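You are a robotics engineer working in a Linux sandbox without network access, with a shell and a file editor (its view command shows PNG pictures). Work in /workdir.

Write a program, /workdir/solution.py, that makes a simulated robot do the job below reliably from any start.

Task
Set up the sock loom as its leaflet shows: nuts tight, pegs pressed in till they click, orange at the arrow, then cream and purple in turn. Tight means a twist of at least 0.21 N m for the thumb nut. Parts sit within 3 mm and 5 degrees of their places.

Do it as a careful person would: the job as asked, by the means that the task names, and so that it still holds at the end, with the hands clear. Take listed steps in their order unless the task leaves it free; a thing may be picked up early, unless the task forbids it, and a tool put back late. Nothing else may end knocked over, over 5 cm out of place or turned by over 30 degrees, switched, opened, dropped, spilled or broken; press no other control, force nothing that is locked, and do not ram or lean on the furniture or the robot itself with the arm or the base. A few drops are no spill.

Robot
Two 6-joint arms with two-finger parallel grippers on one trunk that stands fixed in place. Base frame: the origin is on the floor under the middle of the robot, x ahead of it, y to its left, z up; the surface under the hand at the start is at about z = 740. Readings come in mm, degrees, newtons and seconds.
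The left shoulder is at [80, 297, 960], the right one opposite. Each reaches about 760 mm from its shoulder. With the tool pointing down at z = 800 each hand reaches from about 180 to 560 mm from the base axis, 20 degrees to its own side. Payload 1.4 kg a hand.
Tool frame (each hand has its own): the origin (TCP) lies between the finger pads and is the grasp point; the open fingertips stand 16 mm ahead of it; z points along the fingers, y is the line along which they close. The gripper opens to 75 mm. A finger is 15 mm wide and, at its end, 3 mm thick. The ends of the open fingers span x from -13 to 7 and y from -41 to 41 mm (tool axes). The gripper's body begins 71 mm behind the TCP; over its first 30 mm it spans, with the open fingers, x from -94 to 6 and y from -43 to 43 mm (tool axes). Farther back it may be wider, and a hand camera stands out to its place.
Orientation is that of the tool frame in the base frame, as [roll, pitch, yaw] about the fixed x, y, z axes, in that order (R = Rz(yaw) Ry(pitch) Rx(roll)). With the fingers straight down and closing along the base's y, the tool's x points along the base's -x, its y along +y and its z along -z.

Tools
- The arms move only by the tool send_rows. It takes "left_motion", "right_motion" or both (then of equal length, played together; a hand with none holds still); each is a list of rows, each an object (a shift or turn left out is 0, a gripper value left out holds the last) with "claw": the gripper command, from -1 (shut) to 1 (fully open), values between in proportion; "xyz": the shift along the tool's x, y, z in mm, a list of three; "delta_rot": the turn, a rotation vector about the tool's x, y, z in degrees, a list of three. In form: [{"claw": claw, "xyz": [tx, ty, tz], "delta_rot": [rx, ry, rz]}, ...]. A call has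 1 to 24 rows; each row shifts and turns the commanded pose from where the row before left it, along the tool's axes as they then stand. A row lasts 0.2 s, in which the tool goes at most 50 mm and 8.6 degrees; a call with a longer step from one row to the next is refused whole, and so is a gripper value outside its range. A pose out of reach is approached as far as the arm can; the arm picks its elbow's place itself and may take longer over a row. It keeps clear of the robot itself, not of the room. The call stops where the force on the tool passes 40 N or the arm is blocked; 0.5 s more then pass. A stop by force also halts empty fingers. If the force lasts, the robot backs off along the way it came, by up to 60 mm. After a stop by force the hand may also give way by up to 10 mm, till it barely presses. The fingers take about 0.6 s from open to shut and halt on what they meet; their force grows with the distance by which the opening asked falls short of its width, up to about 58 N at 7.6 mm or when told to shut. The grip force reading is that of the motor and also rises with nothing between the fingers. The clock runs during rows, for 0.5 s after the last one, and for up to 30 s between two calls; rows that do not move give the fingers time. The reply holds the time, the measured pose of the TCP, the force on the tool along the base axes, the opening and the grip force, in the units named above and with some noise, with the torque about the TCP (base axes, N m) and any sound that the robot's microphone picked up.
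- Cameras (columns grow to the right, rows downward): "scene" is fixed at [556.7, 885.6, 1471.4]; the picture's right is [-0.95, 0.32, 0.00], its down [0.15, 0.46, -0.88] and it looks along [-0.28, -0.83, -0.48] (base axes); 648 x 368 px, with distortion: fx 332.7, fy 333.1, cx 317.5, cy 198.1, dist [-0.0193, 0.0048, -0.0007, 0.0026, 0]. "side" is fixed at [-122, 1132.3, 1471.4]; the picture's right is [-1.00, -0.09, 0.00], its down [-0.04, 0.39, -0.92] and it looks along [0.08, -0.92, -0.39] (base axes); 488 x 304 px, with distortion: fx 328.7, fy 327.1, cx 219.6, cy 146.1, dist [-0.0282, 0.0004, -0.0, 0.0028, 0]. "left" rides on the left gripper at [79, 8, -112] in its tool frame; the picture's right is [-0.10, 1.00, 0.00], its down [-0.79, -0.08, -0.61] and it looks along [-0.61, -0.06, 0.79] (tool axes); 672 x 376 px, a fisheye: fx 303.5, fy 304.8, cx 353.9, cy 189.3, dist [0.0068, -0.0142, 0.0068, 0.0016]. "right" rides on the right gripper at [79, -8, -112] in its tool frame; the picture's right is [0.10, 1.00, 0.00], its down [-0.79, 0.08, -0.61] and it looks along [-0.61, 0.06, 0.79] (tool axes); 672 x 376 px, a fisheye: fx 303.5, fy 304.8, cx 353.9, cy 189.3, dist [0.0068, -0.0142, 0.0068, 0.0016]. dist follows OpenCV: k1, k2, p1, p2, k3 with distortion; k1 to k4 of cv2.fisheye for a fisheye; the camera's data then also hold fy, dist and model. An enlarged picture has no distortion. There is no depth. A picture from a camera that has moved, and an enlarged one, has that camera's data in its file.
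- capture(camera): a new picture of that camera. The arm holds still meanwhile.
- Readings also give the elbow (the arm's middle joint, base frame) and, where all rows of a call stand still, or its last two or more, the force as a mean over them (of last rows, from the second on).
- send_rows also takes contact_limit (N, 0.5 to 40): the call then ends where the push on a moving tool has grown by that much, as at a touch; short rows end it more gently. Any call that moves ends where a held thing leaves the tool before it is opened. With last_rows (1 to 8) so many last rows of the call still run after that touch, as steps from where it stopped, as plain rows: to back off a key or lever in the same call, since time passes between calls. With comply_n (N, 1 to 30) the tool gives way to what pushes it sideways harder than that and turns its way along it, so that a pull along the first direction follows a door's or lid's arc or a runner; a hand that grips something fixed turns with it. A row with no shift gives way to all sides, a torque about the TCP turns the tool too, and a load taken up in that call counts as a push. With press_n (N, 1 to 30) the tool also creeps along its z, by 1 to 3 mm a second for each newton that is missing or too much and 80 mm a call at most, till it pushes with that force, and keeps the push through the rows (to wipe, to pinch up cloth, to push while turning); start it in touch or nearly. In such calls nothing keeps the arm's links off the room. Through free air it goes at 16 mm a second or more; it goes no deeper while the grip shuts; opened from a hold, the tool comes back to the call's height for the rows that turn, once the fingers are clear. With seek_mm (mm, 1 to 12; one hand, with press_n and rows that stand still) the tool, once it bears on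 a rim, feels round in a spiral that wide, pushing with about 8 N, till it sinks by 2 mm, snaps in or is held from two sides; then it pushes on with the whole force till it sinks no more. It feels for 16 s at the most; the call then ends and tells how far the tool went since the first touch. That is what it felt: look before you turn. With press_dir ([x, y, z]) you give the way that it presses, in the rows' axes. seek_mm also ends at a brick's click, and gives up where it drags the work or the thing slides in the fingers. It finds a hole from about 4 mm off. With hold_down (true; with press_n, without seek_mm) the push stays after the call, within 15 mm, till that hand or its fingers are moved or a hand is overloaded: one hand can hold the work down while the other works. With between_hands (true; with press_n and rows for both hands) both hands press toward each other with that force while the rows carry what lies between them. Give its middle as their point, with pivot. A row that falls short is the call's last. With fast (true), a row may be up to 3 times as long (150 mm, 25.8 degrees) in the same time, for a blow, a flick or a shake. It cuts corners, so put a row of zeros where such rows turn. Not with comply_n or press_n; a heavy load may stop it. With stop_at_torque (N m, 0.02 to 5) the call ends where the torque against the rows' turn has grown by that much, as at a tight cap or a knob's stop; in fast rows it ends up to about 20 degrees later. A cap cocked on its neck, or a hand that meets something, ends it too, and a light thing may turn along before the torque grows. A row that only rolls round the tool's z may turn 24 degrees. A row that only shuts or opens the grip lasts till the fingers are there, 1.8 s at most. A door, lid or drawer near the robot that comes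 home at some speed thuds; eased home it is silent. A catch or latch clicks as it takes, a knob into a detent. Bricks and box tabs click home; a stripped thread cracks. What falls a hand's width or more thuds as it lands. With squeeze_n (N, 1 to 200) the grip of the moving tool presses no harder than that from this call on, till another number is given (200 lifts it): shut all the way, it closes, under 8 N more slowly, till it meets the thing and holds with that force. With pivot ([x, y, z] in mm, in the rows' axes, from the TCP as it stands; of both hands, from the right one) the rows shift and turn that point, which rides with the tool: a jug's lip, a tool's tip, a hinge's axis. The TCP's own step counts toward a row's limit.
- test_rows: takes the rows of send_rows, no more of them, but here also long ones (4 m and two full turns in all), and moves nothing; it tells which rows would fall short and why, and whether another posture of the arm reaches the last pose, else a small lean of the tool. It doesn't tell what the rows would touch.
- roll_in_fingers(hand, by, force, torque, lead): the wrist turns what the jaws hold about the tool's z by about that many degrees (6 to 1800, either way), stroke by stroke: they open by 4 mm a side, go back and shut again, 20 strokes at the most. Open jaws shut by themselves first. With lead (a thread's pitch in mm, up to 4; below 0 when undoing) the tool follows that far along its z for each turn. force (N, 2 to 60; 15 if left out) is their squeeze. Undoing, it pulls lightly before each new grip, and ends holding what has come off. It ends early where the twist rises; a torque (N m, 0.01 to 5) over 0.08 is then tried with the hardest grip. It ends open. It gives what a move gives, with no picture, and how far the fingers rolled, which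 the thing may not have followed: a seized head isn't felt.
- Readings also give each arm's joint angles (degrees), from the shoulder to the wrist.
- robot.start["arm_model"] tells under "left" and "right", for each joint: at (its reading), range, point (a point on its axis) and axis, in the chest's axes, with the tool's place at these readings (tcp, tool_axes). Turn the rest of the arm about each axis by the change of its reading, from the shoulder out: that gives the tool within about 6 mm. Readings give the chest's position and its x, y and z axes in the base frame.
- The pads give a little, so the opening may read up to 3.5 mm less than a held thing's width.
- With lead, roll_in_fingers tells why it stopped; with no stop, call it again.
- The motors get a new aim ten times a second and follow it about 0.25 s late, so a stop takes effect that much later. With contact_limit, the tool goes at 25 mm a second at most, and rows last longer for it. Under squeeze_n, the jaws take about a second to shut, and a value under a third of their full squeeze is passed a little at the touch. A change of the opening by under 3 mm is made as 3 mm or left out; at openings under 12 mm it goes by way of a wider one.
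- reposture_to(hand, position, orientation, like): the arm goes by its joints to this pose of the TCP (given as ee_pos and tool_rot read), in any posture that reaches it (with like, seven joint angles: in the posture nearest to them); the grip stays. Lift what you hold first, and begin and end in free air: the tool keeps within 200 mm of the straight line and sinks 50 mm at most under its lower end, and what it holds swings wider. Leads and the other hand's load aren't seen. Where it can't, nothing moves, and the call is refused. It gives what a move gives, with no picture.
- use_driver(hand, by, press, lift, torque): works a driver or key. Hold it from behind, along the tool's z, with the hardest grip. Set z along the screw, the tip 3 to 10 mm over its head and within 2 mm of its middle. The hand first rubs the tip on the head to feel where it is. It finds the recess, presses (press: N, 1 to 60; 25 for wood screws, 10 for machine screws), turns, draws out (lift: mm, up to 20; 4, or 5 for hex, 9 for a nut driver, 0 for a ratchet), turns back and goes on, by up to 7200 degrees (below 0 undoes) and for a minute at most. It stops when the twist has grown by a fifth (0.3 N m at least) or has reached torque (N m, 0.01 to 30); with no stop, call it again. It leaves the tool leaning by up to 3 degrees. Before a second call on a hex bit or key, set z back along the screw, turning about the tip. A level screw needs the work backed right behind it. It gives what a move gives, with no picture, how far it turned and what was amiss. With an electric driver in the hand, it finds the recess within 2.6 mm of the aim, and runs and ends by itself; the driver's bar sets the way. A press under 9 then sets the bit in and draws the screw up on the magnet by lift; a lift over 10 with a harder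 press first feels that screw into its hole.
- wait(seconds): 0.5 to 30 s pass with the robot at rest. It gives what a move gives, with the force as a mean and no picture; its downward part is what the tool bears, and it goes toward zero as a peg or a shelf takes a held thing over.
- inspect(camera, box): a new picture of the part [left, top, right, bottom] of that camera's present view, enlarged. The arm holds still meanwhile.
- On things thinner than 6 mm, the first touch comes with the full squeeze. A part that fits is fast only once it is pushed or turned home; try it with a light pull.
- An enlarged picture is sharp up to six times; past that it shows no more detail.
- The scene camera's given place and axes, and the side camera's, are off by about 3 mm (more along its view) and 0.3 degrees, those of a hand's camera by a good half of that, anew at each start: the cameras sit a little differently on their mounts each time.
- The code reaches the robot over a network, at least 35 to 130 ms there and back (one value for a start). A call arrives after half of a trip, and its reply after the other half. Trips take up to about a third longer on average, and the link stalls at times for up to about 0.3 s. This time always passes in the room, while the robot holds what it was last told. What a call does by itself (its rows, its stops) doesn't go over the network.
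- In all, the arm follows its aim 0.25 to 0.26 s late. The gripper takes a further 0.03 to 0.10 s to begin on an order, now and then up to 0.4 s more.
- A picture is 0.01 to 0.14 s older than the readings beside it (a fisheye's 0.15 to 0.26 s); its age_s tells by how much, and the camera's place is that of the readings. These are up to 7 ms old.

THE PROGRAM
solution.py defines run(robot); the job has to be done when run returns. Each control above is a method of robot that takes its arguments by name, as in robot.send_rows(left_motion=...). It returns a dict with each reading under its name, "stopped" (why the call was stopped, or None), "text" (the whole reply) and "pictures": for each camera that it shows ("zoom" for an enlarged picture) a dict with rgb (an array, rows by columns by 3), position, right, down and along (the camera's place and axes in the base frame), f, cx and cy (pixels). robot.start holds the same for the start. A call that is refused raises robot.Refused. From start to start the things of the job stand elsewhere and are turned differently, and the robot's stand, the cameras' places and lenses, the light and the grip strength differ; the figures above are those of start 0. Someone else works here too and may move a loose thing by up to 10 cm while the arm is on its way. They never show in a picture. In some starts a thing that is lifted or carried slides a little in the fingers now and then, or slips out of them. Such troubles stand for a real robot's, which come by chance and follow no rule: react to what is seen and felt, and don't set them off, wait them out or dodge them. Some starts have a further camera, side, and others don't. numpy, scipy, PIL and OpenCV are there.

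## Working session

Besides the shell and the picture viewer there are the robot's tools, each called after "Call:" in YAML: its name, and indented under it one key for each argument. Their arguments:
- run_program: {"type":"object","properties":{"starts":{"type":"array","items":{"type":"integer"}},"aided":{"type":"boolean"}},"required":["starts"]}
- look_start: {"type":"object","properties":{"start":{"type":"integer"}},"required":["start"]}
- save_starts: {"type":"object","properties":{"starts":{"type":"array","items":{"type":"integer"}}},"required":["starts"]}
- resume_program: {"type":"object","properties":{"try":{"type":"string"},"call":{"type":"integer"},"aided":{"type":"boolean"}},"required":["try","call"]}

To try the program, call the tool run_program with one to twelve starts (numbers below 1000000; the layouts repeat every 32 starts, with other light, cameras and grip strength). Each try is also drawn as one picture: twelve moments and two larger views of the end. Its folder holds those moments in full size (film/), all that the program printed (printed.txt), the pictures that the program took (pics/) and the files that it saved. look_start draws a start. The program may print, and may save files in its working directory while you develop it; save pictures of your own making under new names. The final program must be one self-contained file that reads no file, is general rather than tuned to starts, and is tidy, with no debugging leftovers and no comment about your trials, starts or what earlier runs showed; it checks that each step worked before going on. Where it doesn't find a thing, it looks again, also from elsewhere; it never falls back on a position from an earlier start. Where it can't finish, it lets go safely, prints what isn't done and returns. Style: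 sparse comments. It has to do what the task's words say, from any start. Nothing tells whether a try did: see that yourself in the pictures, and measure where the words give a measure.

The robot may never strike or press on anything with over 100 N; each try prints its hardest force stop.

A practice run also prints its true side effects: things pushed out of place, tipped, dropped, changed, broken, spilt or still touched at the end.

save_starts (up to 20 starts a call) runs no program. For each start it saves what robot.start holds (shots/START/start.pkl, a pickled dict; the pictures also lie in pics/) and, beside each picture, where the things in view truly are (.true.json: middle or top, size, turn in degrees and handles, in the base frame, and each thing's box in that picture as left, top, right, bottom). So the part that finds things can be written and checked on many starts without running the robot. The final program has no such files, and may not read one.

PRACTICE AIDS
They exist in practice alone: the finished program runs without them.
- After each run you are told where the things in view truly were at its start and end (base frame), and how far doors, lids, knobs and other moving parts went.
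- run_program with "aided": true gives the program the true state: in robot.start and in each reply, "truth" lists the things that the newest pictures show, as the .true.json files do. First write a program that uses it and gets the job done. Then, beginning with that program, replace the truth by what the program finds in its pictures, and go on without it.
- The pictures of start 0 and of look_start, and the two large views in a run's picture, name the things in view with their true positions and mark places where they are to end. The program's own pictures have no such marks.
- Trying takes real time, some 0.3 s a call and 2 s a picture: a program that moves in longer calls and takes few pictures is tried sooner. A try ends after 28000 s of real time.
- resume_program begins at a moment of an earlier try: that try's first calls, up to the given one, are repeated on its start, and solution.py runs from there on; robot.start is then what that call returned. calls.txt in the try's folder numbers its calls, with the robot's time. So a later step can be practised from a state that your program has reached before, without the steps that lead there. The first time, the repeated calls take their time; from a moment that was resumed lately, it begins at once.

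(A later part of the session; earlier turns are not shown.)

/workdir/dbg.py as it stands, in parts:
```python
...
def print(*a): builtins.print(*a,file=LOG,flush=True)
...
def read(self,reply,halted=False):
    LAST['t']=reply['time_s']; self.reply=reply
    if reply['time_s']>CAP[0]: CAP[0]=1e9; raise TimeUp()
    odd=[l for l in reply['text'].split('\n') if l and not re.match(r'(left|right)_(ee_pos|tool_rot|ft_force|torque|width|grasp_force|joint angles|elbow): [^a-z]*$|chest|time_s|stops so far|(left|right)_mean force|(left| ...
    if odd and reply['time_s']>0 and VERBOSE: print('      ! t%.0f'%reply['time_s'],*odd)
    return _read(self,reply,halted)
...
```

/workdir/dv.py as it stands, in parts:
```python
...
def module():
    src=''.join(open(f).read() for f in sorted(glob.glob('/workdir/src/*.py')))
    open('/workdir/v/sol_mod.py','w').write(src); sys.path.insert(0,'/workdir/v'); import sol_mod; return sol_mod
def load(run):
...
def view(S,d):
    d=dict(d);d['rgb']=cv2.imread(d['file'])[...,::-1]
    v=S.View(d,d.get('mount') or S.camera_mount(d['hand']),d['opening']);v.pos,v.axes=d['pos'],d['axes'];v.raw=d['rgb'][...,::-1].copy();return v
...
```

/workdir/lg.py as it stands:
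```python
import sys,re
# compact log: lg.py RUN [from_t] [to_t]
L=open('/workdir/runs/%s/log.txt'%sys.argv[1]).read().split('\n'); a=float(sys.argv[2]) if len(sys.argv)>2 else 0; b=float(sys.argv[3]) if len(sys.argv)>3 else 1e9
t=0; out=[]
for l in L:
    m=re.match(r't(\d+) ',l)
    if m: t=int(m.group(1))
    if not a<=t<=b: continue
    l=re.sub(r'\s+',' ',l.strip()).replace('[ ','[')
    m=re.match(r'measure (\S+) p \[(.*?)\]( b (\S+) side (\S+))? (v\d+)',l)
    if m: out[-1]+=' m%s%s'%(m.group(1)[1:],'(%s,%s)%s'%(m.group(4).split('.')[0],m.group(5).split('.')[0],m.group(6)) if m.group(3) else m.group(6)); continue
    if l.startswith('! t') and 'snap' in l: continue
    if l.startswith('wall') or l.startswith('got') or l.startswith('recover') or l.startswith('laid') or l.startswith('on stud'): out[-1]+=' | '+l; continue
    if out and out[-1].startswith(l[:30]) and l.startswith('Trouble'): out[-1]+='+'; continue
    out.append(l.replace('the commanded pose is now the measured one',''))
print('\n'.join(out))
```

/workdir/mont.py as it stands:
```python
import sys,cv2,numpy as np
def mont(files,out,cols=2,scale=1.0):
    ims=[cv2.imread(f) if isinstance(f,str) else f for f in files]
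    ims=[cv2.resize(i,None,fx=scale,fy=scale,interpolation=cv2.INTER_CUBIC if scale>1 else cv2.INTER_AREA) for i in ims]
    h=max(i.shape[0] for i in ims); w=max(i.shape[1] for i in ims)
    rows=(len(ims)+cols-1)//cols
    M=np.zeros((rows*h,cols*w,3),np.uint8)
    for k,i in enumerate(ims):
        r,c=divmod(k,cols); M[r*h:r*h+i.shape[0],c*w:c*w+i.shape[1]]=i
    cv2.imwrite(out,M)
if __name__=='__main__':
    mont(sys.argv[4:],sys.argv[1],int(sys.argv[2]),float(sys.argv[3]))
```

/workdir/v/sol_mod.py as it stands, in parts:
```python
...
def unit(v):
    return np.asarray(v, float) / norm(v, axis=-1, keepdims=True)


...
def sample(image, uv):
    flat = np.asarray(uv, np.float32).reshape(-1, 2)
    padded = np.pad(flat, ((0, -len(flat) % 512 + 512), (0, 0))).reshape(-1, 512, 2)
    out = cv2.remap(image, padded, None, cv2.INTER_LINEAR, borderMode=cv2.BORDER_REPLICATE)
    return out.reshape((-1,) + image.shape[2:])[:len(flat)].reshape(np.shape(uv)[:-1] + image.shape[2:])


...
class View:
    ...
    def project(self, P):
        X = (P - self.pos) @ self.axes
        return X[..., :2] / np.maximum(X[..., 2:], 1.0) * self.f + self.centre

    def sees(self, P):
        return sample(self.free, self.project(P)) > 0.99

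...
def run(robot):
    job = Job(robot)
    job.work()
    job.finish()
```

```bash
cd /workdir && python3 lg.py 032_start40 1050 1700 | cut -c1-250; echo;  python3 lg.py 032_start41 | cut -c1-250
```

```text
t1077 survey {'brown': 0, 'brass': 0, 'orange': 1, 'purple': 7, 'cream': 8, None: 0} v63
t1077 PICK left orange [-107.6 116.5 757.8] h30 e-1 s0.79 yaw 30 lean 31 side 0 open 27 w 13 cost 10.1 d0.0 head v63
Trouble: the orange peg is not where it was | recover t1084 [-131.3 104.8 798.6] w 48.2 v64
t1100 PICK left orange [-107.4 115.8 757.8] h30 e-1 s0.47 yaw -150 lean -36 side -0 open 27 w 13 cost 10.8 d0.0 head v67
Trouble: the orange peg is not where it was | recover t1113 [-125.4 106.3 800.9] w 48.2 v68
t1169 survey {'brown': 0, 'brass': 0, 'orange': 1, 'purple': 7, 'cream': 8, None: 0} v80
t1169 PICK right orange [-106.6 118.2 757.1] h30 e1 s0.84 yaw 30 lean 29 side 0 open 27 w 13 cost 10.8 d0.0 head v80 | got w 13.4 p [1.4 -0.2 12.4] b -60.0 side 0.0
swipe to 30.0 from -60 | wall [-150.8 -285.7 809.1] yaw 0 lean -15 side 0 gain 67 n 15 m.97(9,7)v82
swipe to 30.0 from 9 | wall [-173.7 -285.9 810.6] yaw 0 lean 30 side 0 gain 21 n 6 m.96(27,8)v84 m.91(24,8)v86 m.74(28,8)v87
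enter [-33.1 90. ] yaw 34 q2 66 [0. 0.] seen [-1.6 2.4 -1.2] miss m.95(28,8)v89 m.70(27,8)v90
enter [-33. 90.2] yaw 34 q2 77 [0.5 -1.2] seen [2.1 -0.4 -3.1] IN
press F 12 depth 10.1 SNAP ()
t1277 PICK left purple STAND [-77. 275. 779.] h-180 e90 s0.84 yaw -105 lean 30 side 0 open 23 w 13 cost 4.8 d0.0 head v91 | got w 13.1 p [-0.1 -0.6 9.1] b 30.0 side -0.0 m.97(29,-0)v93 m.81(28,-0)v94
enter [-33. 29.9] yaw -40 q2 64 [0. 0.] seen [2.7 -0.1 -3.5] IN
press F 16 depth 9.9 SNAP ()
t1332 PICK right purple [-94.7 240.4 757.8] h7 e-1 s0.75 yaw 7 lean 51 side 0 open 20 w 13 cost 9.5 d0.0 head v95 | got w 13.1 p [2.3 0. 12.1] b -40.0 side -0.0
swipe to 15.0 from -40 | wall [-46.1 -108.9 820.4] yaw 0 lean 5 side 0 gain 55 n 12 m.95(15,6)v97 m.93(14,7)v99 m.88(15,6)v100
enter [-32.9 -90. ] yaw 15 q2 81 [0. 0.] seen [-0.2 2.1 -0.2] miss m.92(14,7)v102 m.89(15,7)v103
enter [-33. -90.] yaw 15 q2 81 [0.1 -1.1] seen [-0.3 -2.9 0.1] miss m.92(14,7)v105 m.90(15,6)v106
enter [-32.8 -90. ] yaw 15 q2 81 [0.1 0.8] seen [0.6 -0. -2.5] IN
press F 16 depth 9.1 SNAP ()
t1436 PICK left purple [-186.4 332.1 758.1] h-117 e-2 s0.77 yaw 63 lean -7 side -0 open 20 w 13 cost 12.9 d0.0 head v107 | got w 13.1 p [-1.6 -0.9 10.7] b 85.0 side -0.0
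swipe to 35.0 from 85 | wall [-132.6 266.4 806.5] yaw -90 lean 45 side 0 gain -50 n 12 m.97(36,5)v109 m.94(35,5)v111 m.83(33,5)v112
enter [32.9 90.1] yaw -31 q2 70 [0. 0.] seen [2.8 -0.4 -2.9] IN
press F 16 depth 9.7 SNAP ()
t1514 PICK left purple [6.9 377.5 758.3] h-102 e-2 s0.73 yaw 78 lean -7 side -10 open 27 w 13 cost 15.8 d0.0 head v113 | got w 13.4 p [-0.7 -0.3 13.2] b 85.0 side -0.0
swipe to 40.0 from 85 | wall [-37.7 268.2 808.1] yaw -90 lean 50 side 0 gain -45 n 11 m.98(35,-5)v115 m.90(32,-5)v117 m.87(38,-5)v118
enter [-33.2 -29.8] yaw -44 q2 48 [0. 0.] seen [-1.4 -1.9 -1.3] miss m.96(38,-5)v120 m.85(40,-5)v121
enter [-33. -30.] yaw -44 q2 65 [0.4 0.9] seen [0.1 0.5 -1.4] miss m.95(41,-5)v123 m.89(39,-5)v124
enter [-32.9 -30.1] yaw -44 q2 71 [0.2 0.3] seen [2.9 -0. -2.8] IN
press F 20 depth 6.4 none ()
rock F 20 depth 6.9 none ()
draws_out False w 12.6 t1637 v127
CRASH Traceback (most recent call last):
File "solution.py", line 2019, in run
try: job.work()
~~~~~~~~^^
File "solution.py", line 1903, in work
if all(self.complete(colour) for colour in PLACES):
~~~^^^^^^^^^^^^^^^^^^^^^^^^^^^^^^^^^^^^^^^^^^^^
File "solution.py", line 1903, in <genexpr>
if all(self.complete(colour) for colour in PLACES):
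~~~~~~~~~~~~~^^^^^^^^
File "solution.py", line 1881, in complete
if self.arm.clock > TIME_LIMIT or not self.attempt(*step):
~~~~~~~~~~~~^^^^^^^
File "solution.py", line 1850, in attempt
step()
~~~~^^
File "solution.py", line 1848, in <lambda>
for step in [lambda: action(*arguments)] + [self.recover] * 4:
~~~~~~^^^^^^^^^^^^
File "solution.py", line 1541, in advance
self.fit_peg()
~~~~~~~~~~~~^^
File "solution.py", line 1971, in g
try: r=f(self,*a,**k)
~^^^^^^^^^^^^^
File "solution.py", line 1664, in fit_peg
elif self.seat(spot):
~~~~~~~~~^^^^^^
File "solution.py", line 1722, in seat
self.unclicked += [peg] * hopeless
~~~~~~^~~~~~~~~~
TypeError: can't multiply sequence by non-int of type 'numpy.bool'

Not done: 4 x purple peg not fitted; 8 x cream peg not fitted
END t1646 open {'brown': 0, 'brass': 0, 'orange': 0, 'purple': 4, 'cream': 8} tight 2 fails 4 cpu 110 MB 288


t58 survey {'brown': 1, 'brass': 1, 'orange': 0, 'purple': 0, 'cream': 8, None: 8} v16
t93 survey {'brown': 2, 'brass': 2, 'orange': 1, 'purple': 7, 'cream': 8, None: 0} v24
t93 PICK left brown [-203.1 160.5 756.1] h78 e3 s0.71 yaw -103 lean -23 side 12 open 60 w 43 cost 8.4 d0.0 v24
Trouble: the bridge is not where it was | recover t103 [-212.2 134.5 798.4] w 60.0 v25
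t117 PICK left brown [-203.9 159.9 755.2] h77 e5 s0.79 yaw -105 lean -42 side 21 open 51 w 43 cost 10.9 d0.0 v28 | got w 42.8 p [-13. 0.2 -0. ] m.96v29 m.94v31
slide 173.0 q2 57 [1.5 0. ] -> [0.5 0.6 -1.4]
slide 173.0 q2 57 [0.9 -0.7] -> [-1.6 -0.8 -11.2]
rails [(761.1, 762.0)] | on stud yaw 91 lean -30 side -5 t185
t185 CARRY right brown [94.5 -55.4 756.8] h87 e0 s0.92 yaw 52 lean 49 side -7 open 51 w 43 cost 28.8 d0.0 v32
Trouble: the fingers did not shut on the bridge | recover t216 [85.5 -81.8 775.5] w 0.0 v33
t235 CARRY right brown [123.4 -55.8 755.9] h72 e-1 s0.86 yaw 37 lean 48 side -7 open 72 w 43 cost 24.0 d0.0 v37
Trouble: the fingers did not shut on the bridge | recover t265 [102.3 -91.1 772.5] w 0.4 v38
Trouble: no bridge can be taken | recover t286 [-35.8 -22. 899.2] w 22.4 v42+ | recover t315 [-102.3 -9.8 903.8] w 29.4 v47
t376 survey {'brown': 0, 'brass': 2, 'orange': 1, 'purple': 7, 'cream': 8, None: 0} v60
t416 survey {'brown': 0, 'brass': 2, 'orange': 1, 'purple': 7, 'cream': 8, None: 0} v69
t460 survey {'brown': 1, 'brass': 2, 'orange': 1, 'purple': 7, 'cream': 8, None: 0} v79
Trouble: no bridge can be taken | recover t460 [12.9 79.7 881.8] w 60.2 v79+ | recover t481 [27.9 163.5 898.1] w 67.3 v83
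t540 survey {'brown': 1, 'brass': 2, 'orange': 1, 'purple': 7, 'cream': 8, None: 0} v96
Trouble: no bridge can be taken | recover t540 [27.3 -105.7 878. ] w 36.5 v96+ | recover t570 [-100.2 6.7 906. ] w 43.3 v101+ | recover t600 [-159.7 44.3 909.8] w 50.4 v106
t658 survey {'brown': 0, 'brass': 2, 'orange': 1, 'purple': 7, 'cream': 8, None: 0} v119
t701 survey {'brown': 1, 'brass': 2, 'orange': 1, 'purple': 7, 'cream': 8, None: 0} v129
Trouble: no bridge can be taken | recover t701 [18.5 -91.3 881.8] w 57.4 v129+ | recover t721 [-108.9 -25.2 903.5] w 64.4 v133
Not done: 1 x bridge not fitted; 2 x thumb nut not fitted; 1 x orange peg not fitted; 7 x purple peg not fitted; 8 x cream peg not fitted; a thumb nut not tight; a thumb nut not tight
END t748 open {'brown': 1, 'brass': 2, 'orange': 1, 'purple': 7, 'cream': 8} tight 0 fails 3 cpu 194 MB 377
```

```bash
cd /workdir && sed -i "s/    if l.startswith('! t') and 'snap' in l: continue/    l=re.sub(r' ?head pan, tilt: \\\\[.*?\\\\]','',l)\n    if re.fullmatch(r'! t\\\\d+( heard: snap)?',l): continue/" lg.py && sed -i "s/|chest|time_s|/|chest|head pan|time_s|/" dbg.py && cat > pk.py <<'E'
import sys,subprocess,re
L=subprocess.run(['python3','/workdir/lg.py']+sys.argv[1:],capture_output=True,text=True).stdout.split('\n')
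for l in L:
    if re.match(r'(swipe|enter|slide|press F \d+ depth \S+ SNAP)',l): continue
    print(re.sub(r' \| got.*?(?= \| laid|$)',' ok',l)[:190])
E
python3 pk.py 032_start38 0 1545; python3 -c "
import dv,numpy as np
V=dv.load('032_start38')
for n in (22,24,26,28):
  print(n,V[n]['tag'],[(c,p.round().tolist()) for k,c,p,R,s in V[n]['things'] if c in('purple','orange')])" | cut -c1-600
```

```text
t60 survey {'brown': 1, 'brass': 2, 'orange': 0, 'purple': 0, 'cream': 8, None: 8} v16
t93 survey {'brown': 2, 'brass': 2, 'orange': 1, 'purple': 6, 'cream': 8, None: 0} v23
t93 PICK right brown [-134.8 152.5 756.6] h90 e-1 s0.96 yaw 90 lean 9 side -0 open 60 w 43 cost 0.0 d0.0 v23 ok
rails [(759.2, 760.1)] | on stud yaw 91 lean 11 side -5 t148
t148 PICK right brown [111. -132.5 756.4] h71 e-0 s0.83 yaw -109 lean 0 side 0 open 60 w 43 cost 17.9 d0.0 v27 ok
rails [(759.0, 759.0)] | on stud yaw 91 lean -1 side -5 t261
t261 PICK right brass [-124.7 40. 758.9] h0 e0 s0.90 yaw 75 lean 10 side -1 open 45 w 27 cost 0.0 d0.0 v33 ok
t372 tighten [0. -173. 785.]
tight right yaw 111 lean -0 side 0 41 [0.08, 0.06, 0.09, 0.09, 0.11, 0.04, 0.07, 0.09, 0.07, 0.07, 0.14, 0.26, 0.43, 0.52]
t598 PICK right brass [-137.9 -56. 759. ] h-0 e0 s0.75 yaw 75 lean 20 side -0 open 45 w 27 cost 0.3 d0.0 v40 ok
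t652 tighten [0. 173. 785.]
tight left yaw 53 lean 0 side -0 46 [0.06, 0.08, 0.1, 0.1, 0.09, 0.06, 0.24, 0.26, 0.22, 0.3, 0.38, 0.44, 0.45, 0.57]
t898 PICK left orange [-29.6 430.1 746.5] h170 e-0 s0.46 yaw -10 lean -10 side -0 open 20 w 13 cost 8.3 d0.0 head v45 ok
press F 20 depth 1.7 none ()
draws_out True w 12.7 t971 v51 m.96(9,1)v52 m.94(9,1)v53
t992 PICK left purple STAND [-77. 275. 779.] h-180 e90 s0.84 yaw -120 lean 15 side 0 open 23 w 13 cost 0.2 d0.0 head v54 ok
t1038 PICK left purple STAND [-9. 275. 779.] h-180 e90 s0.81 yaw -120 lean 15 side 0 open 23 w 13 cost 0.3 d0.0 head v58 ok
t1099 PICK left purple [-102.3 392.7 758.1] h82 e-1 s0.85 yaw -98 lean -11 side -0 open 27 w 13 cost 7.8 d0.0 head v65 ok
t1226 PICK left purple [76.8 386.2 758. ] h-15 e-2 s0.66 yaw -15 lean 32 side 0 open 27 w 13 cost 9.5 d0.0 head v83 ok
t1343 PICK left purple [124. 338.9 757.4] h-57 e0 s0.76 yaw -57 lean 50 side 0 open 20 w 13 cost 13.9 d0.0 head v97 ok
t1410 CARRY left purple [-181. 302.2 758.2] h-73 e-2 s0.68 yaw 17 lean 5 side -2 open 59 w 51 cost 9.8 d0.0 v103
Trouble: the purple peg is not where it was | recover t1418 [-183.9 302.1 805.9] w 58.8 v104
t1429 CARRY left purple [-180.5 302.7 757.9] h-75 e-1 s0.78 yaw -76 lean 22 side -18 open 19 w 10 cost 7.5 d0.0 v106 ok | laid yaw -100 lean 19 side -1 [-152.8 -15.4 801.5]
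t1471 PICK right purple [-159.1 -25.5 757.4] h-100 e0 s0.74 yaw 80 lean -10 side 0 open 27 w 13 cost 6.7 d0.0 head v109 ok

22 survey [('orange', [-10.0, 426.0, 746.0]), ('purple', [-106.0, 374.0, 757.0]), ('purple', [-77.0, 275.0, 799.0]), ('purple', [-9.0, 275.0, 799.0]), ('purple', [-185.0, 322.0, 757.0]), ('purple', [112.0, 358.0, 757.0]), ('purple', [58.0, 391.0, 757.0])]
24 fit_on_stud [('orange', [-10.0, 426.0, 746.0]), ('purple', [-106.0, 374.0, 757.0]), ('purple', [-77.0, 275.0, 799.0]), ('purple', [-9.0, 275.0, 799.0]), ('purple', [-185.0, 322.0, 757.0]), ('purple', [112.0, 358.0, 757.0]), ('purple', [58.0, 391.0, 757.0])]
26 fit_on_stud [('orange', [-10.0, 426.0, 746.0]), ('purple', [-106.0, 374.0, 757.0]), ('purple', [-77.0, 275.0, 799.0]), ('purple', [-9.0, 275.0, 799.0]), ('purple', [-185.0, 322.0, 757.0]), ('purple', [112.0, 358.0, 757.0]), ('purple', [58.0, 391.0, 757.0])]
28 fit_on_stud [('orange', [-10.0, 426.0, 746.0]), ('purple', [-106.0, 374.0, 757.0]), ('purple', [-77.0, 275.0, 799.0]), ('purple', [-9.0, 275.0, 799.0]), ('purple', [-185.0, 322.0, 757.0]), ('purple', [112.0, 358.0, 757.0]), ('purple', [58.0, 391.0, 757.0])]
```

View /workdir/runs/032_start38/film.png

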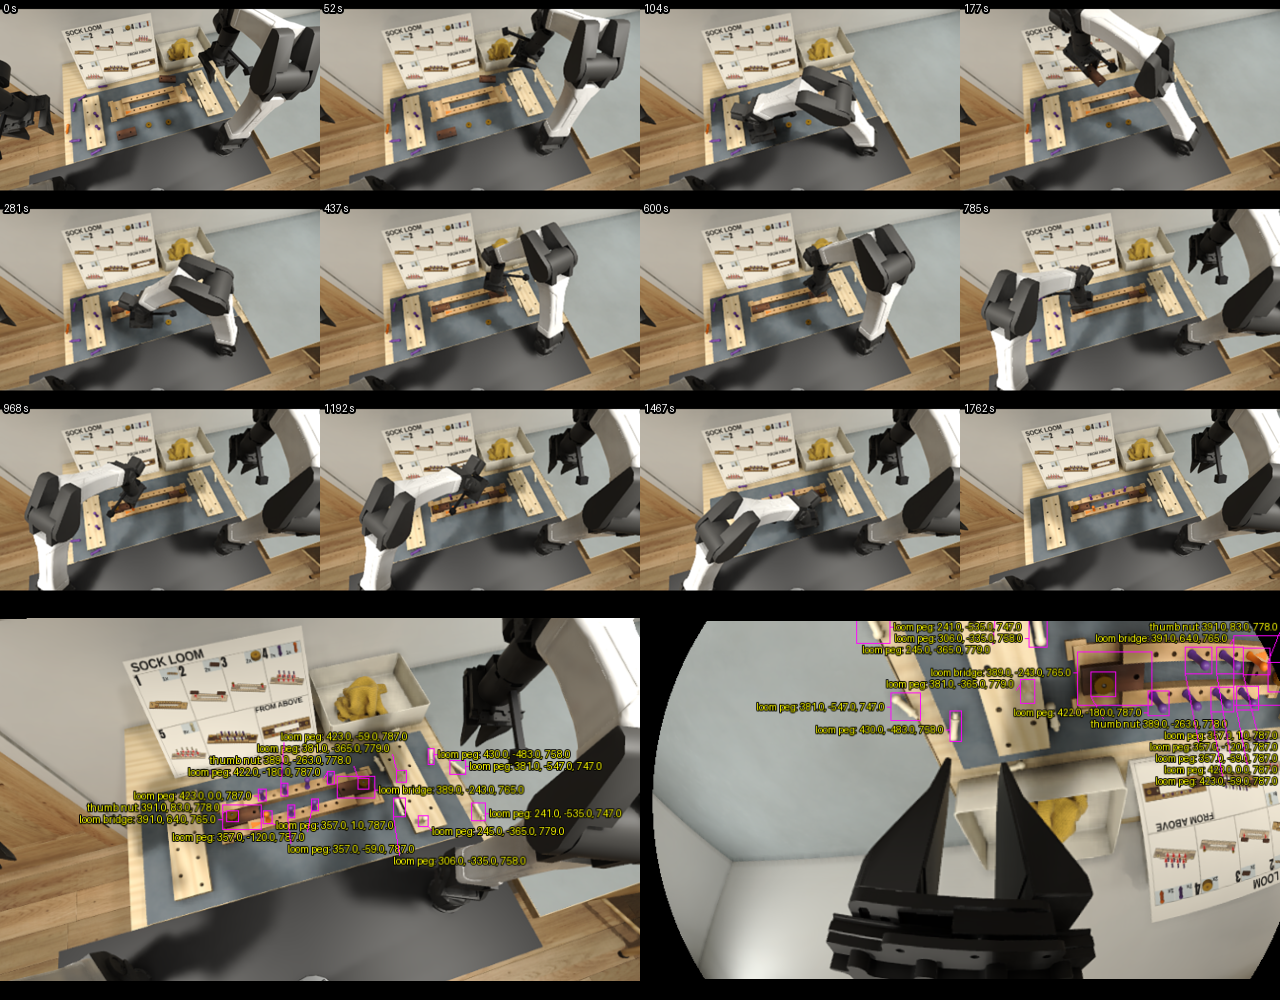

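```bash
cd /workdir && ls runs/032_start38/pics | head -12; ls shots/6/pics; python3 - <<'E'
import cv2,glob,json
from mont import mont
a=cv2.imread('runs/032_start38/film/'+sorted(__import__('os').listdir('runs/032_start38/film'))[0]); b=cv2.imread('runs/032_start38/film/'+sorted(__import__('os').listdir('runs/032_start38/film'))[-1])
print(a.shape)
mont([cv2.resize(i[130:350,90:340],None,fx=2.4,fy=2.4,interpolation=cv2.INTER_CUBIC) for i in (a,b)],'v/a.png',2,1.0)
for f in glob.glob('shots/6/pics/*.true.json'):
    d=json.load(open(f)); L=d if isinstance(d,list) else d.get('things',d)
    print(f,len(L),[t.get('middle') for t in L if 'peg' in t.get('name','')])
E
```

```text
000_left.json
000_left.png
000_right.json
000_right.png
000_scene.json
000_scene.png
000_side.json
000_side.png
006_zoom.json
006_zoom.png
008_zoom.json
008_zoom.png
000_left.json
000_left.png
000_left.true.json
000_right.json
000_right.png
000_right.true.json
000_scene.json
000_scene.png
000_scene.true.json
000_side.json
000_side.png
000_side.true.json
(400, 640, 3)
shots/6/pics/000_side.true.json 16 [None, None, None, None, None, None, None, None, None, None, None, None]
shots/6/pics/000_scene.true.json 16 [None, None, None, None, None, None, None, None, None, None, None, None]
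shots/6/pics/000_right.true.json 16 [None, None, None, None, None, None, None, None, None, None, None, None]
shots/6/pics/000_left.true.json 16 [None, None, None, None, None, None, None, None, None, None, None, None]
```

View /workdir/v/a.png

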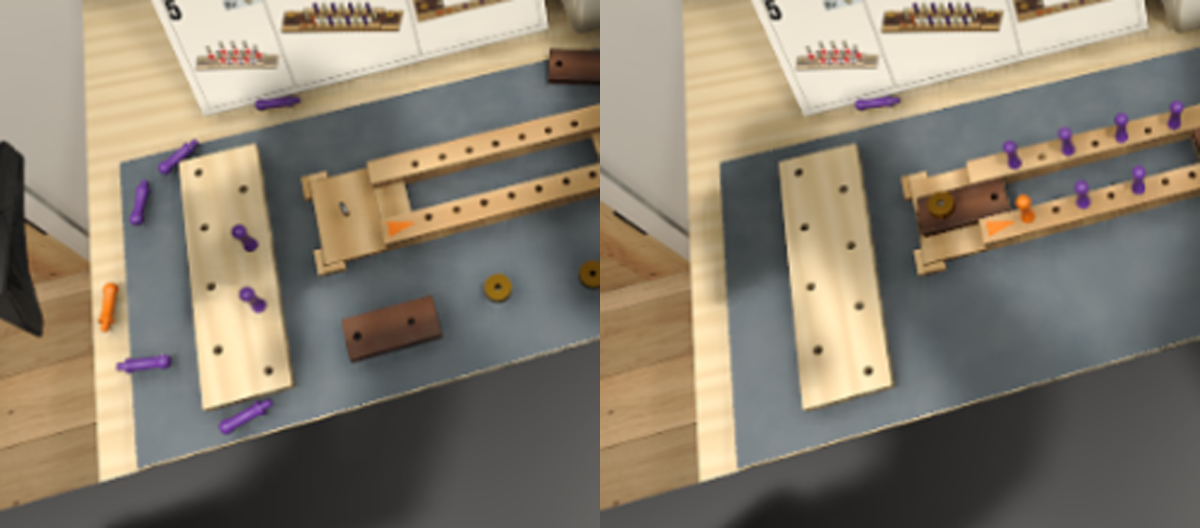

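```bash
cd /workdir && python3 - <<'E'
import dv,numpy as np
S=dv.module()
V=dv.load('032_start38')
out=[]
for d in V:
    if d.get('holes',-1)<0: continue
    v=dv.view(S,d); P=np.array([170,215,747.])
    if v.sees(P): out.append((d['n'],d['tag'],round(S.unit(v.pos-P)[2],2),d['holes']))
print(out)
E
```

```text
[(0, '', np.float64(0.77), 13), (1, '', np.float64(0.55), 12), (3, '', np.float64(0.55), 3), (5, '', np.float64(0.36), 12), (18, 'survey', np.float64(0.81), 7), (20, 'survey', np.float64(0.95), 6), (22, 'survey', np.float64(0.81), 9), (42, 'fit_on_stud', np.float64(0.5), 4), (44, 'tighten', np.float64(0.61), 6), (83, 'take', np.float64(0.32), 3), (86, 'swipe', np.float64(0.44), 6), (97, 'take', np.float64(0.2), 0), (112, 'fit_peg', np.float64(0.43), 6), (114, 'enter', np.float64(0.38), 5), (118, 'survey', np.float64(0.88), 7), (119, 'survey', np.float64(0.64), 0), (120, 'survey', np.float64(0.94), 4), (136, 'survey', np.float64(0.92), 8), (151, 'survey', np.float64(0.8), 6), (155, 'survey', np.float64(0.95), 6)]
```

```bash
cd /workdir && python3 dv.py 032_start38 2 0.8 20t 120t 136t 155t
```

```text
(no output)
```

View /workdir/v/a.png

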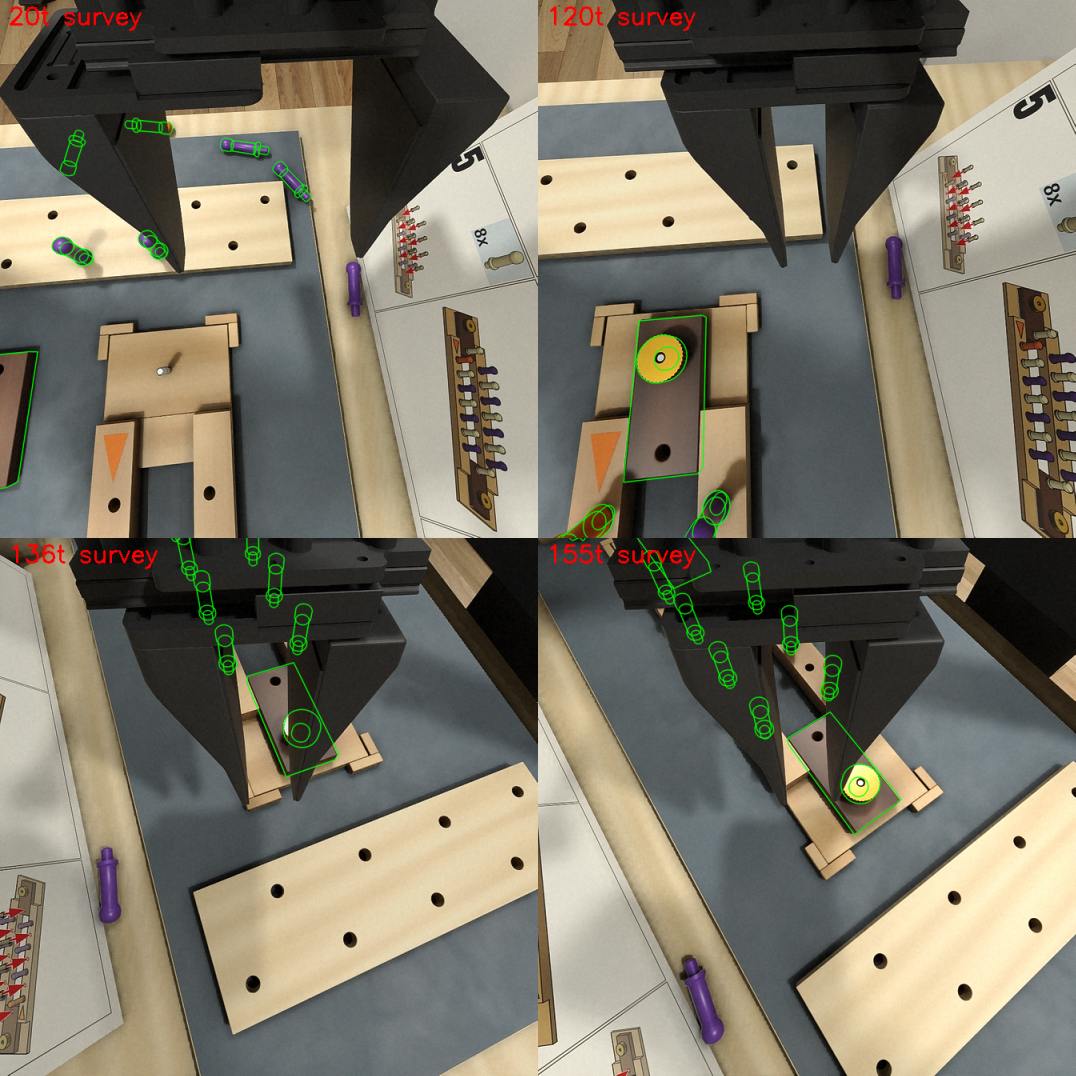

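```bash
cd /workdir && cat > t13.py <<'E'
import dv,numpy as np,cv2,glob,sys
from mont import mont
S=dv.module()
from sol_mod import *
ims=[]
for run in sorted(glob.glob('runs/032_*')):
    V=dv.load(run[5:])
    Y,X=np.meshgrid(np.arange(470,-560,-1.),np.arange(230,120,-1.))
    P=np.stack([X,Y,np.full(X.shape,740.)],-1)
    best=np.zeros(X.shape); im=np.zeros(X.shape+(3,),np.uint8)
    for d in V[:60]:
        if d.get('holes',-1)<4: continue
        v=dv.view(S,d); w=v.sees(P)*unit(v.pos-P)[...,2]
        k=w>best+0.03; im[k]=sample(v.raw,v.project(P))[k]; best[k]=w[k]
    for x in (170,180,190): im[230-x,::6]=(0,0,255)
    for y in range(-500,500,100): im[-8:,470-y]=(0,255,0)
    cv2.putText(im,run[-2:],(2,20),0,.7,(0,0,255),2); ims.append(im)
cv2.imwrite('v/a.png',np.vstack(ims[:9]))
E
python3 t13.py
```

```text
(no output)
```

View /workdir/v/a.png

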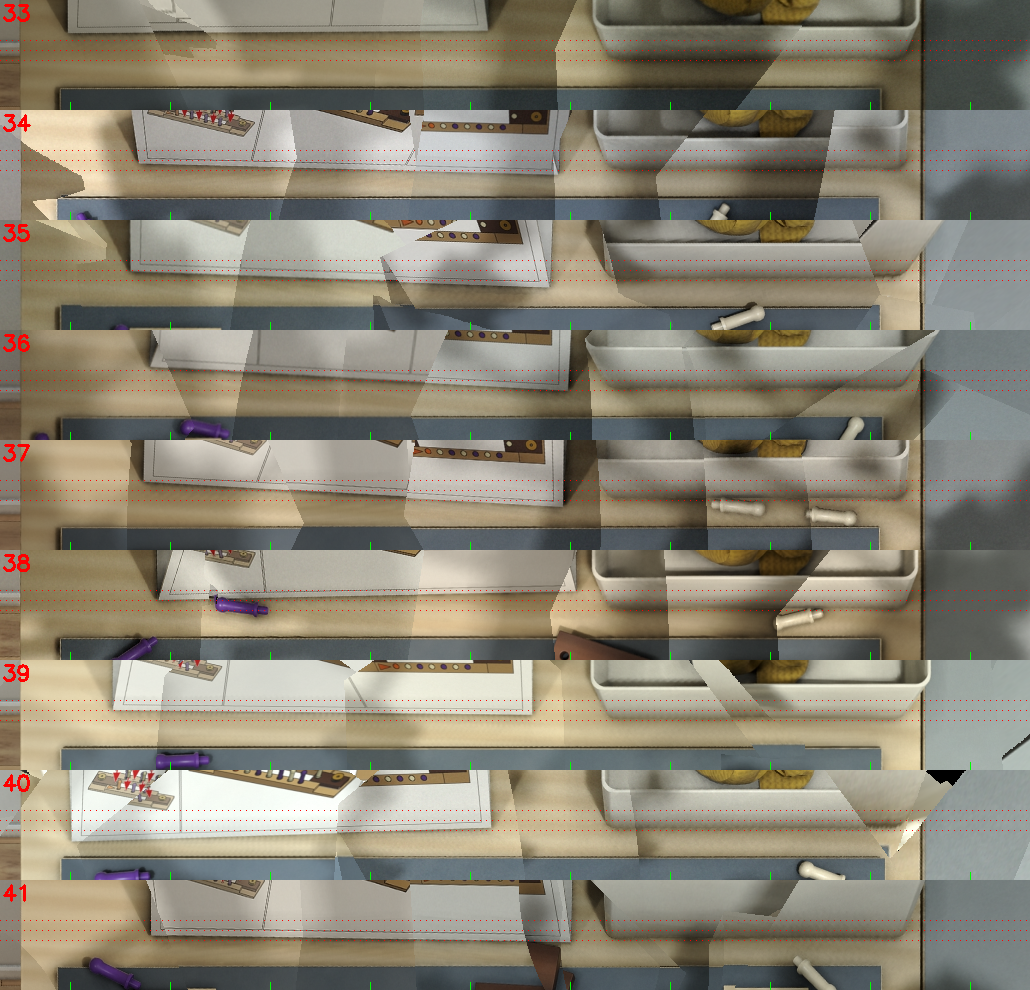

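```bash
cd /workdir && python3 pk.py 032_start37 2400 3500 | grep -v "^tight\|^rails" | cut -c1-170 | tail -52; echo; python3 pk.py 032_start47 2300 2900 | cut -c1-170 | tail -24
```

```text
t2411 CARRY right cream [0. -62.1 765.9] h174 e-11 s0.83 yaw 14 lean 29 side 4 open 26 w 10 cost 4.6 d0.0 v189
Trouble: the cream peg is not where it was | recover t2419 [-7.1 -65.6 809.3] w 47.8 v190
t2444 CARRY right cream [-1.7 -62. 767. ] h-177 e-12 s0.68 yaw -17 lean 29 side -4 open 26 w 10 cost 6.4 d0.0 v195
Trouble: the cream peg is not where it was | recover t2451 [-6.7 -59.6 814.8] w 47.8 v196
t2475 CARRY right cream [-3.3 -61.8 769.6] h179 e-17 s0.71 yaw -6 lean 13 side 17 open 38 w 10 cost 6.0 d0.0 v201 ok | laid yaw -60 lean 40 side 1 [-106.9 -177.7 808.6]
t2519 PICK right cream STAND [-9. -275. 779.] h-180 e90 s0.68 yaw 0 lean 15 side 0 open 23 w 13 cost 0.7 d0.0 head v204 ok
t2571 PICK right cream [-45. -400.8 757.9] h-13 e-1 s0.70 yaw -13 lean 31 side 0 open 27 w 13 cost 9.5 d0.0 head v208 ok
t2666 PICK right cream [-109.9 -190.9 758.2] h118 e-1 s0.89 yaw -62 lean -11 side -0 open 27 w 13 cost 8.9 d0.0 head v216 ok
press F 20 depth 10.8 none ()
rock F 31 depth 10.9 none ()
draws_out True w 12.7 t2808 v235 m.98(25,5)v236 m.90(25,5)v237
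t2833 PICK right cream [49.5 -423.8 751.1] h-90 e19 s0.81 yaw 87 lean -1 side -9 open 27 w 13 cost 14.4 d0.0 head v238 ok
t2905 PICK right cream [-110.4 -241.5 761.3] h159 e3 s0.70 yaw -21 lean -2 side -10 open 27 w 13 cost 14.3 d0.0 head v244
Trouble: the cream peg cannot be taken as planned | recover t2911 [-93.6 -246.1 811.5] w 47.8 v245
t2934 PICK right cream [-110.2 -417.9 750.7] h-5 e5 s0.68 yaw -6 lean 25 side 10 open 27 w 13 cost 13.7 d0.0 head v250
Trouble: the cream peg is not where it was | recover t2941 [-136.8 -416.7 800.3] w 47.8 v251
t2957 CARRY right cream [-111.2 -238.6 758. ] h163 e-2 s0.87 yaw -17 lean 18 side -0 open 19 w 10 cost 1.8 d0.0 v254 ok | laid yaw -20 lean 20 side 0 [-155.6 -105.1 806.8
t3001 PICK right cream [-150.6 -104.9 757.9] h160 e-0 s0.85 yaw -20 lean -10 side -0 open 27 w 13 cost 8.9 d0.0 head v257 ok
t3067 CARRY right cream [150.9 -361.1 747. ] h86 e-1 s0.57 yaw -4 lean 45 side 1 open 59 w 51 cost 15.5 d0.0 v263
Trouble: the fingers do not get down | recover t3087 [143.1 -361.4 760.3] w 58.8 v264
t3112 CARRY right cream [-110.6 -422. 746.9] h1 e-1 s0.61 yaw -89 lean 10 side 1 open 67 w 51 cost 0.3 d0.0 v267 ok | laid yaw 40 lean 20 side 0 [-127.7 -137.5 804.8]
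t3162 PICK right cream [-117.1 -127.6 758.1] h131 e-2 s0.70 yaw -49 lean -12 side -0 open 27 w 13 cost 10.3 d0.0 head v270 ok
t3237 CARRY right cream [151.6 -361. 746.9] h84 e-1 s0.64 yaw -6 lean 45 side 1 open 59 w 51 cost 16.6 d1.5 v276
Trouble: the fingers do not get down | recover t3257 [146. -360.2 760.3] w 58.8 v277
t3275 CARRY right cream [151.8 -360.9 747. ] h84 e-1 s0.65 yaw -6 lean 45 side 1 open 59 w 51 cost 30.3 d0.0 v280
Trouble: the fingers do not get down | recover t3293 [143.6 -360.6 761.5] w 58.8 v281
t3311 CARRY right cream [152.1 -360.9 747. ] h85 e-1 s0.67 yaw -5 lean 45 side 1 open 59 w 51 cost 36.4 d0.0 v284
Trouble: the fingers do not get down | recover t3333 [142. -359.7 762.5] w 58.8 v285
t3351 CARRY right cream [151.8 -361. 747. ] h83 e-2 s0.65 yaw -7 lean 45 side 2 open 59 w 51 cost 38.5 d1.5 v288
Trouble: the fingers do not get down | recover t3371 [144.5 -361.2 761.1] w 58.8 v289
t3390 CARRY right cream [151.9 -361.6 747.1] h85 e-2 s0.63 yaw -5 lean 45 side 2 open 59 w 51 cost 48.6 d0.0 v292
Trouble: the fingers do not get down | recover t3411 [143. -361.7 760.6] w 58.8 v293
t3429 CARRY right cream [151.7 -360.9 747. ] h84 e-2 s0.65 yaw -6 lean 45 side 2 open 59 w 51 cost 50.9 d1.5 v296
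Trouble: the fingers do not get down | recover t3451 [144.5 -360.2 758.9] w 58.8 v297
t3470 CARRY right cream [151.9 -361.1 746.9] h84 e-1 s0.66 yaw -6 lean 45 side 1 open 59 w 51 cost 63.8 d0.0 v300
Trouble: the fingers do not get down | recover t3491 [143.3 -360.7 760.3] w 58.8 v301


t2309 PICK right cream [-151.8 -59.2 757.8] h104 e-1 s0.82 yaw -76 lean -11 side -0 open 27 w 13 cost 7.7 d0.0 head v182 ok
t2380 CARRY right cream [43.3 -358.7 757.9] h-152 e-1 s0.86 yaw 28 lean 19 side -0 open 19 w 10 cost 0.4 d0.0 v188 ok | laid yaw 60 lean 21 side -0 [-151.1 -3.1 806.1]
t2421 PICK right cream [-151.1 -1.7 757.9] h-120 e-0 s0.87 yaw 60 lean -5 side -0 open 27 w 13 cost 8.9 d0.0 head v191 ok
t2491 CARRY right cream [153.4 -284.3 746.9] h105 e-1 s0.66 yaw -55 lean 50 side 18 open 19 w 10 cost 21.1 d3.0 v197
Trouble: the fingers do not get down | recover t2512 [146.5 -273.1 764. ] w 18.6 v198
Trouble: no cream peg can be taken | recover t2528 [96.6 -232.5 904.3] w 25.8 v201
t2577 survey {'brown': 1, 'brass': 0, 'orange': 0, 'purple': 0, 'cream': 1, None: 0} v213
Trouble: no cream peg can be taken | recover t2577 [89.4 -111.9 888.1] w 32.7 v213
t2629 survey {'brown': 1, 'brass': 0, 'orange': 0, 'purple': 0, 'cream': 0, None: 0} v225
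t2669 survey {'brown': 1, 'brass': 0, 'orange': 0, 'purple': 0, 'cream': 0, None: 0} v234
t2711 survey {'brown': 1, 'brass': 0, 'orange': 0, 'purple': 0, 'cream': 0, None: 0} v243
t2748 survey {'brown': 1, 'brass': 0, 'orange': 0, 'purple': 0, 'cream': 1, None: 0} v252
Trouble: no cream peg can be taken | recover t2748 [53.8 -27.5 888.9] w 39.8 v252
t2805 survey {'brown': 1, 'brass': 0, 'orange': 0, 'purple': 0, 'cream': 0, None: 0} v264
Not done: 1 x cream peg not fitted
END t2810 open {'brown': 0, 'brass': 0, 'orange': 0, 'purple': 0, 'cream': 1} tight 2 fails 5 cpu 262 MB 293
```

```bash
cd /workdir && python3 dv.py 032_start37 2 0.7 263t 264t 276t 277t; cp v/a.png v/b.png; python3 dv.py 032_start47 2 0.7 197t 198t 213t 252t; python3 dv.py 032_start41 3 0.55 31t 32t 33t 36t 37t 38t >/dev/null; cp v/a.png v/c.png;  python3 dv.py 032_start47 2 0.7 197t 198t 213t 252t; python3 pk.py 032_start37 3500 4400 | grep -E "CARRY|PICK" | cut -c1-120 | tail -18
```

```text
t3509 CARRY right cream [151.9 -361.1 747. ] h84 e-2 s0.77 yaw -6 lean 45 side 2 open 59 w 51 cost 71.5 d0.0 v304
t3547 CARRY right cream [151.9 -361. 746.9] h84 e-1 s0.80 yaw -6 lean 45 side 1 open 59 w 51 cost 77.5 d0.0 v308
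t3584 CARRY right cream [152. -360.9 746.9] h85 e-1 s0.71 yaw -5 lean 45 side 1 open 59 w 51 cost 85.0 d0.0 v312
t3623 CARRY right cream [152. -361. 746.9] h84 e-1 s0.66 yaw -6 lean 45 side 1 open 59 w 51 cost 92.3 d0.0 v316
t3662 CARRY right cream [152.1 -360.8 746.9] h84 e-1 s0.67 yaw -6 lean 45 side 1 open 59 w 51 cost 98.8 d0.0 v320
t3698 CARRY right cream [151.9 -361.2 747. ] h84 e-2 s0.67 yaw -6 lean 45 side 2 open 59 w 51 cost 106.7 d0.0 v324
t3738 CARRY right cream [152. -360.8 746.9] h84 e-1 s0.71 yaw -6 lean 45 side 1 open 59 w 51 cost 113.1 d0.0 v328
t3779 CARRY right cream [152. -360.8 747. ] h85 e-1 s0.73 yaw -5 lean 45 side 1 open 59 w 51 cost 119.3 d0.0 v332
t3818 CARRY right cream [152.2 -360.9 746.9] h85 e-1 s0.69 yaw -5 lean 45 side 1 open 59 w 51 cost 126.7 d0.0 v336
t3858 CARRY right cream [151.9 -361. 747. ] h84 e-1 s0.79 yaw -6 lean 45 side 1 open 59 w 51 cost 134.3 d0.0 v340
t3898 CARRY right cream [151.1 -360.5 747.1] h81 e-2 s0.57 yaw -65 lean 50 side 19 open 19 w 10 cost 23.2 d3.0 v344
t3949 CARRY right cream [156.3 -362. 747.1] h85 e-2 s0.65 yaw -5 lean 45 side 2 open 59 w 51 cost 132.8 d3.0 v351
t4215 CARRY left cream [88. 252.8 758. ] h177 e-2 s0.60 yaw -3 lean 40 side 18 open 38 w 10 cost 6.1 d0.0 v408
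```

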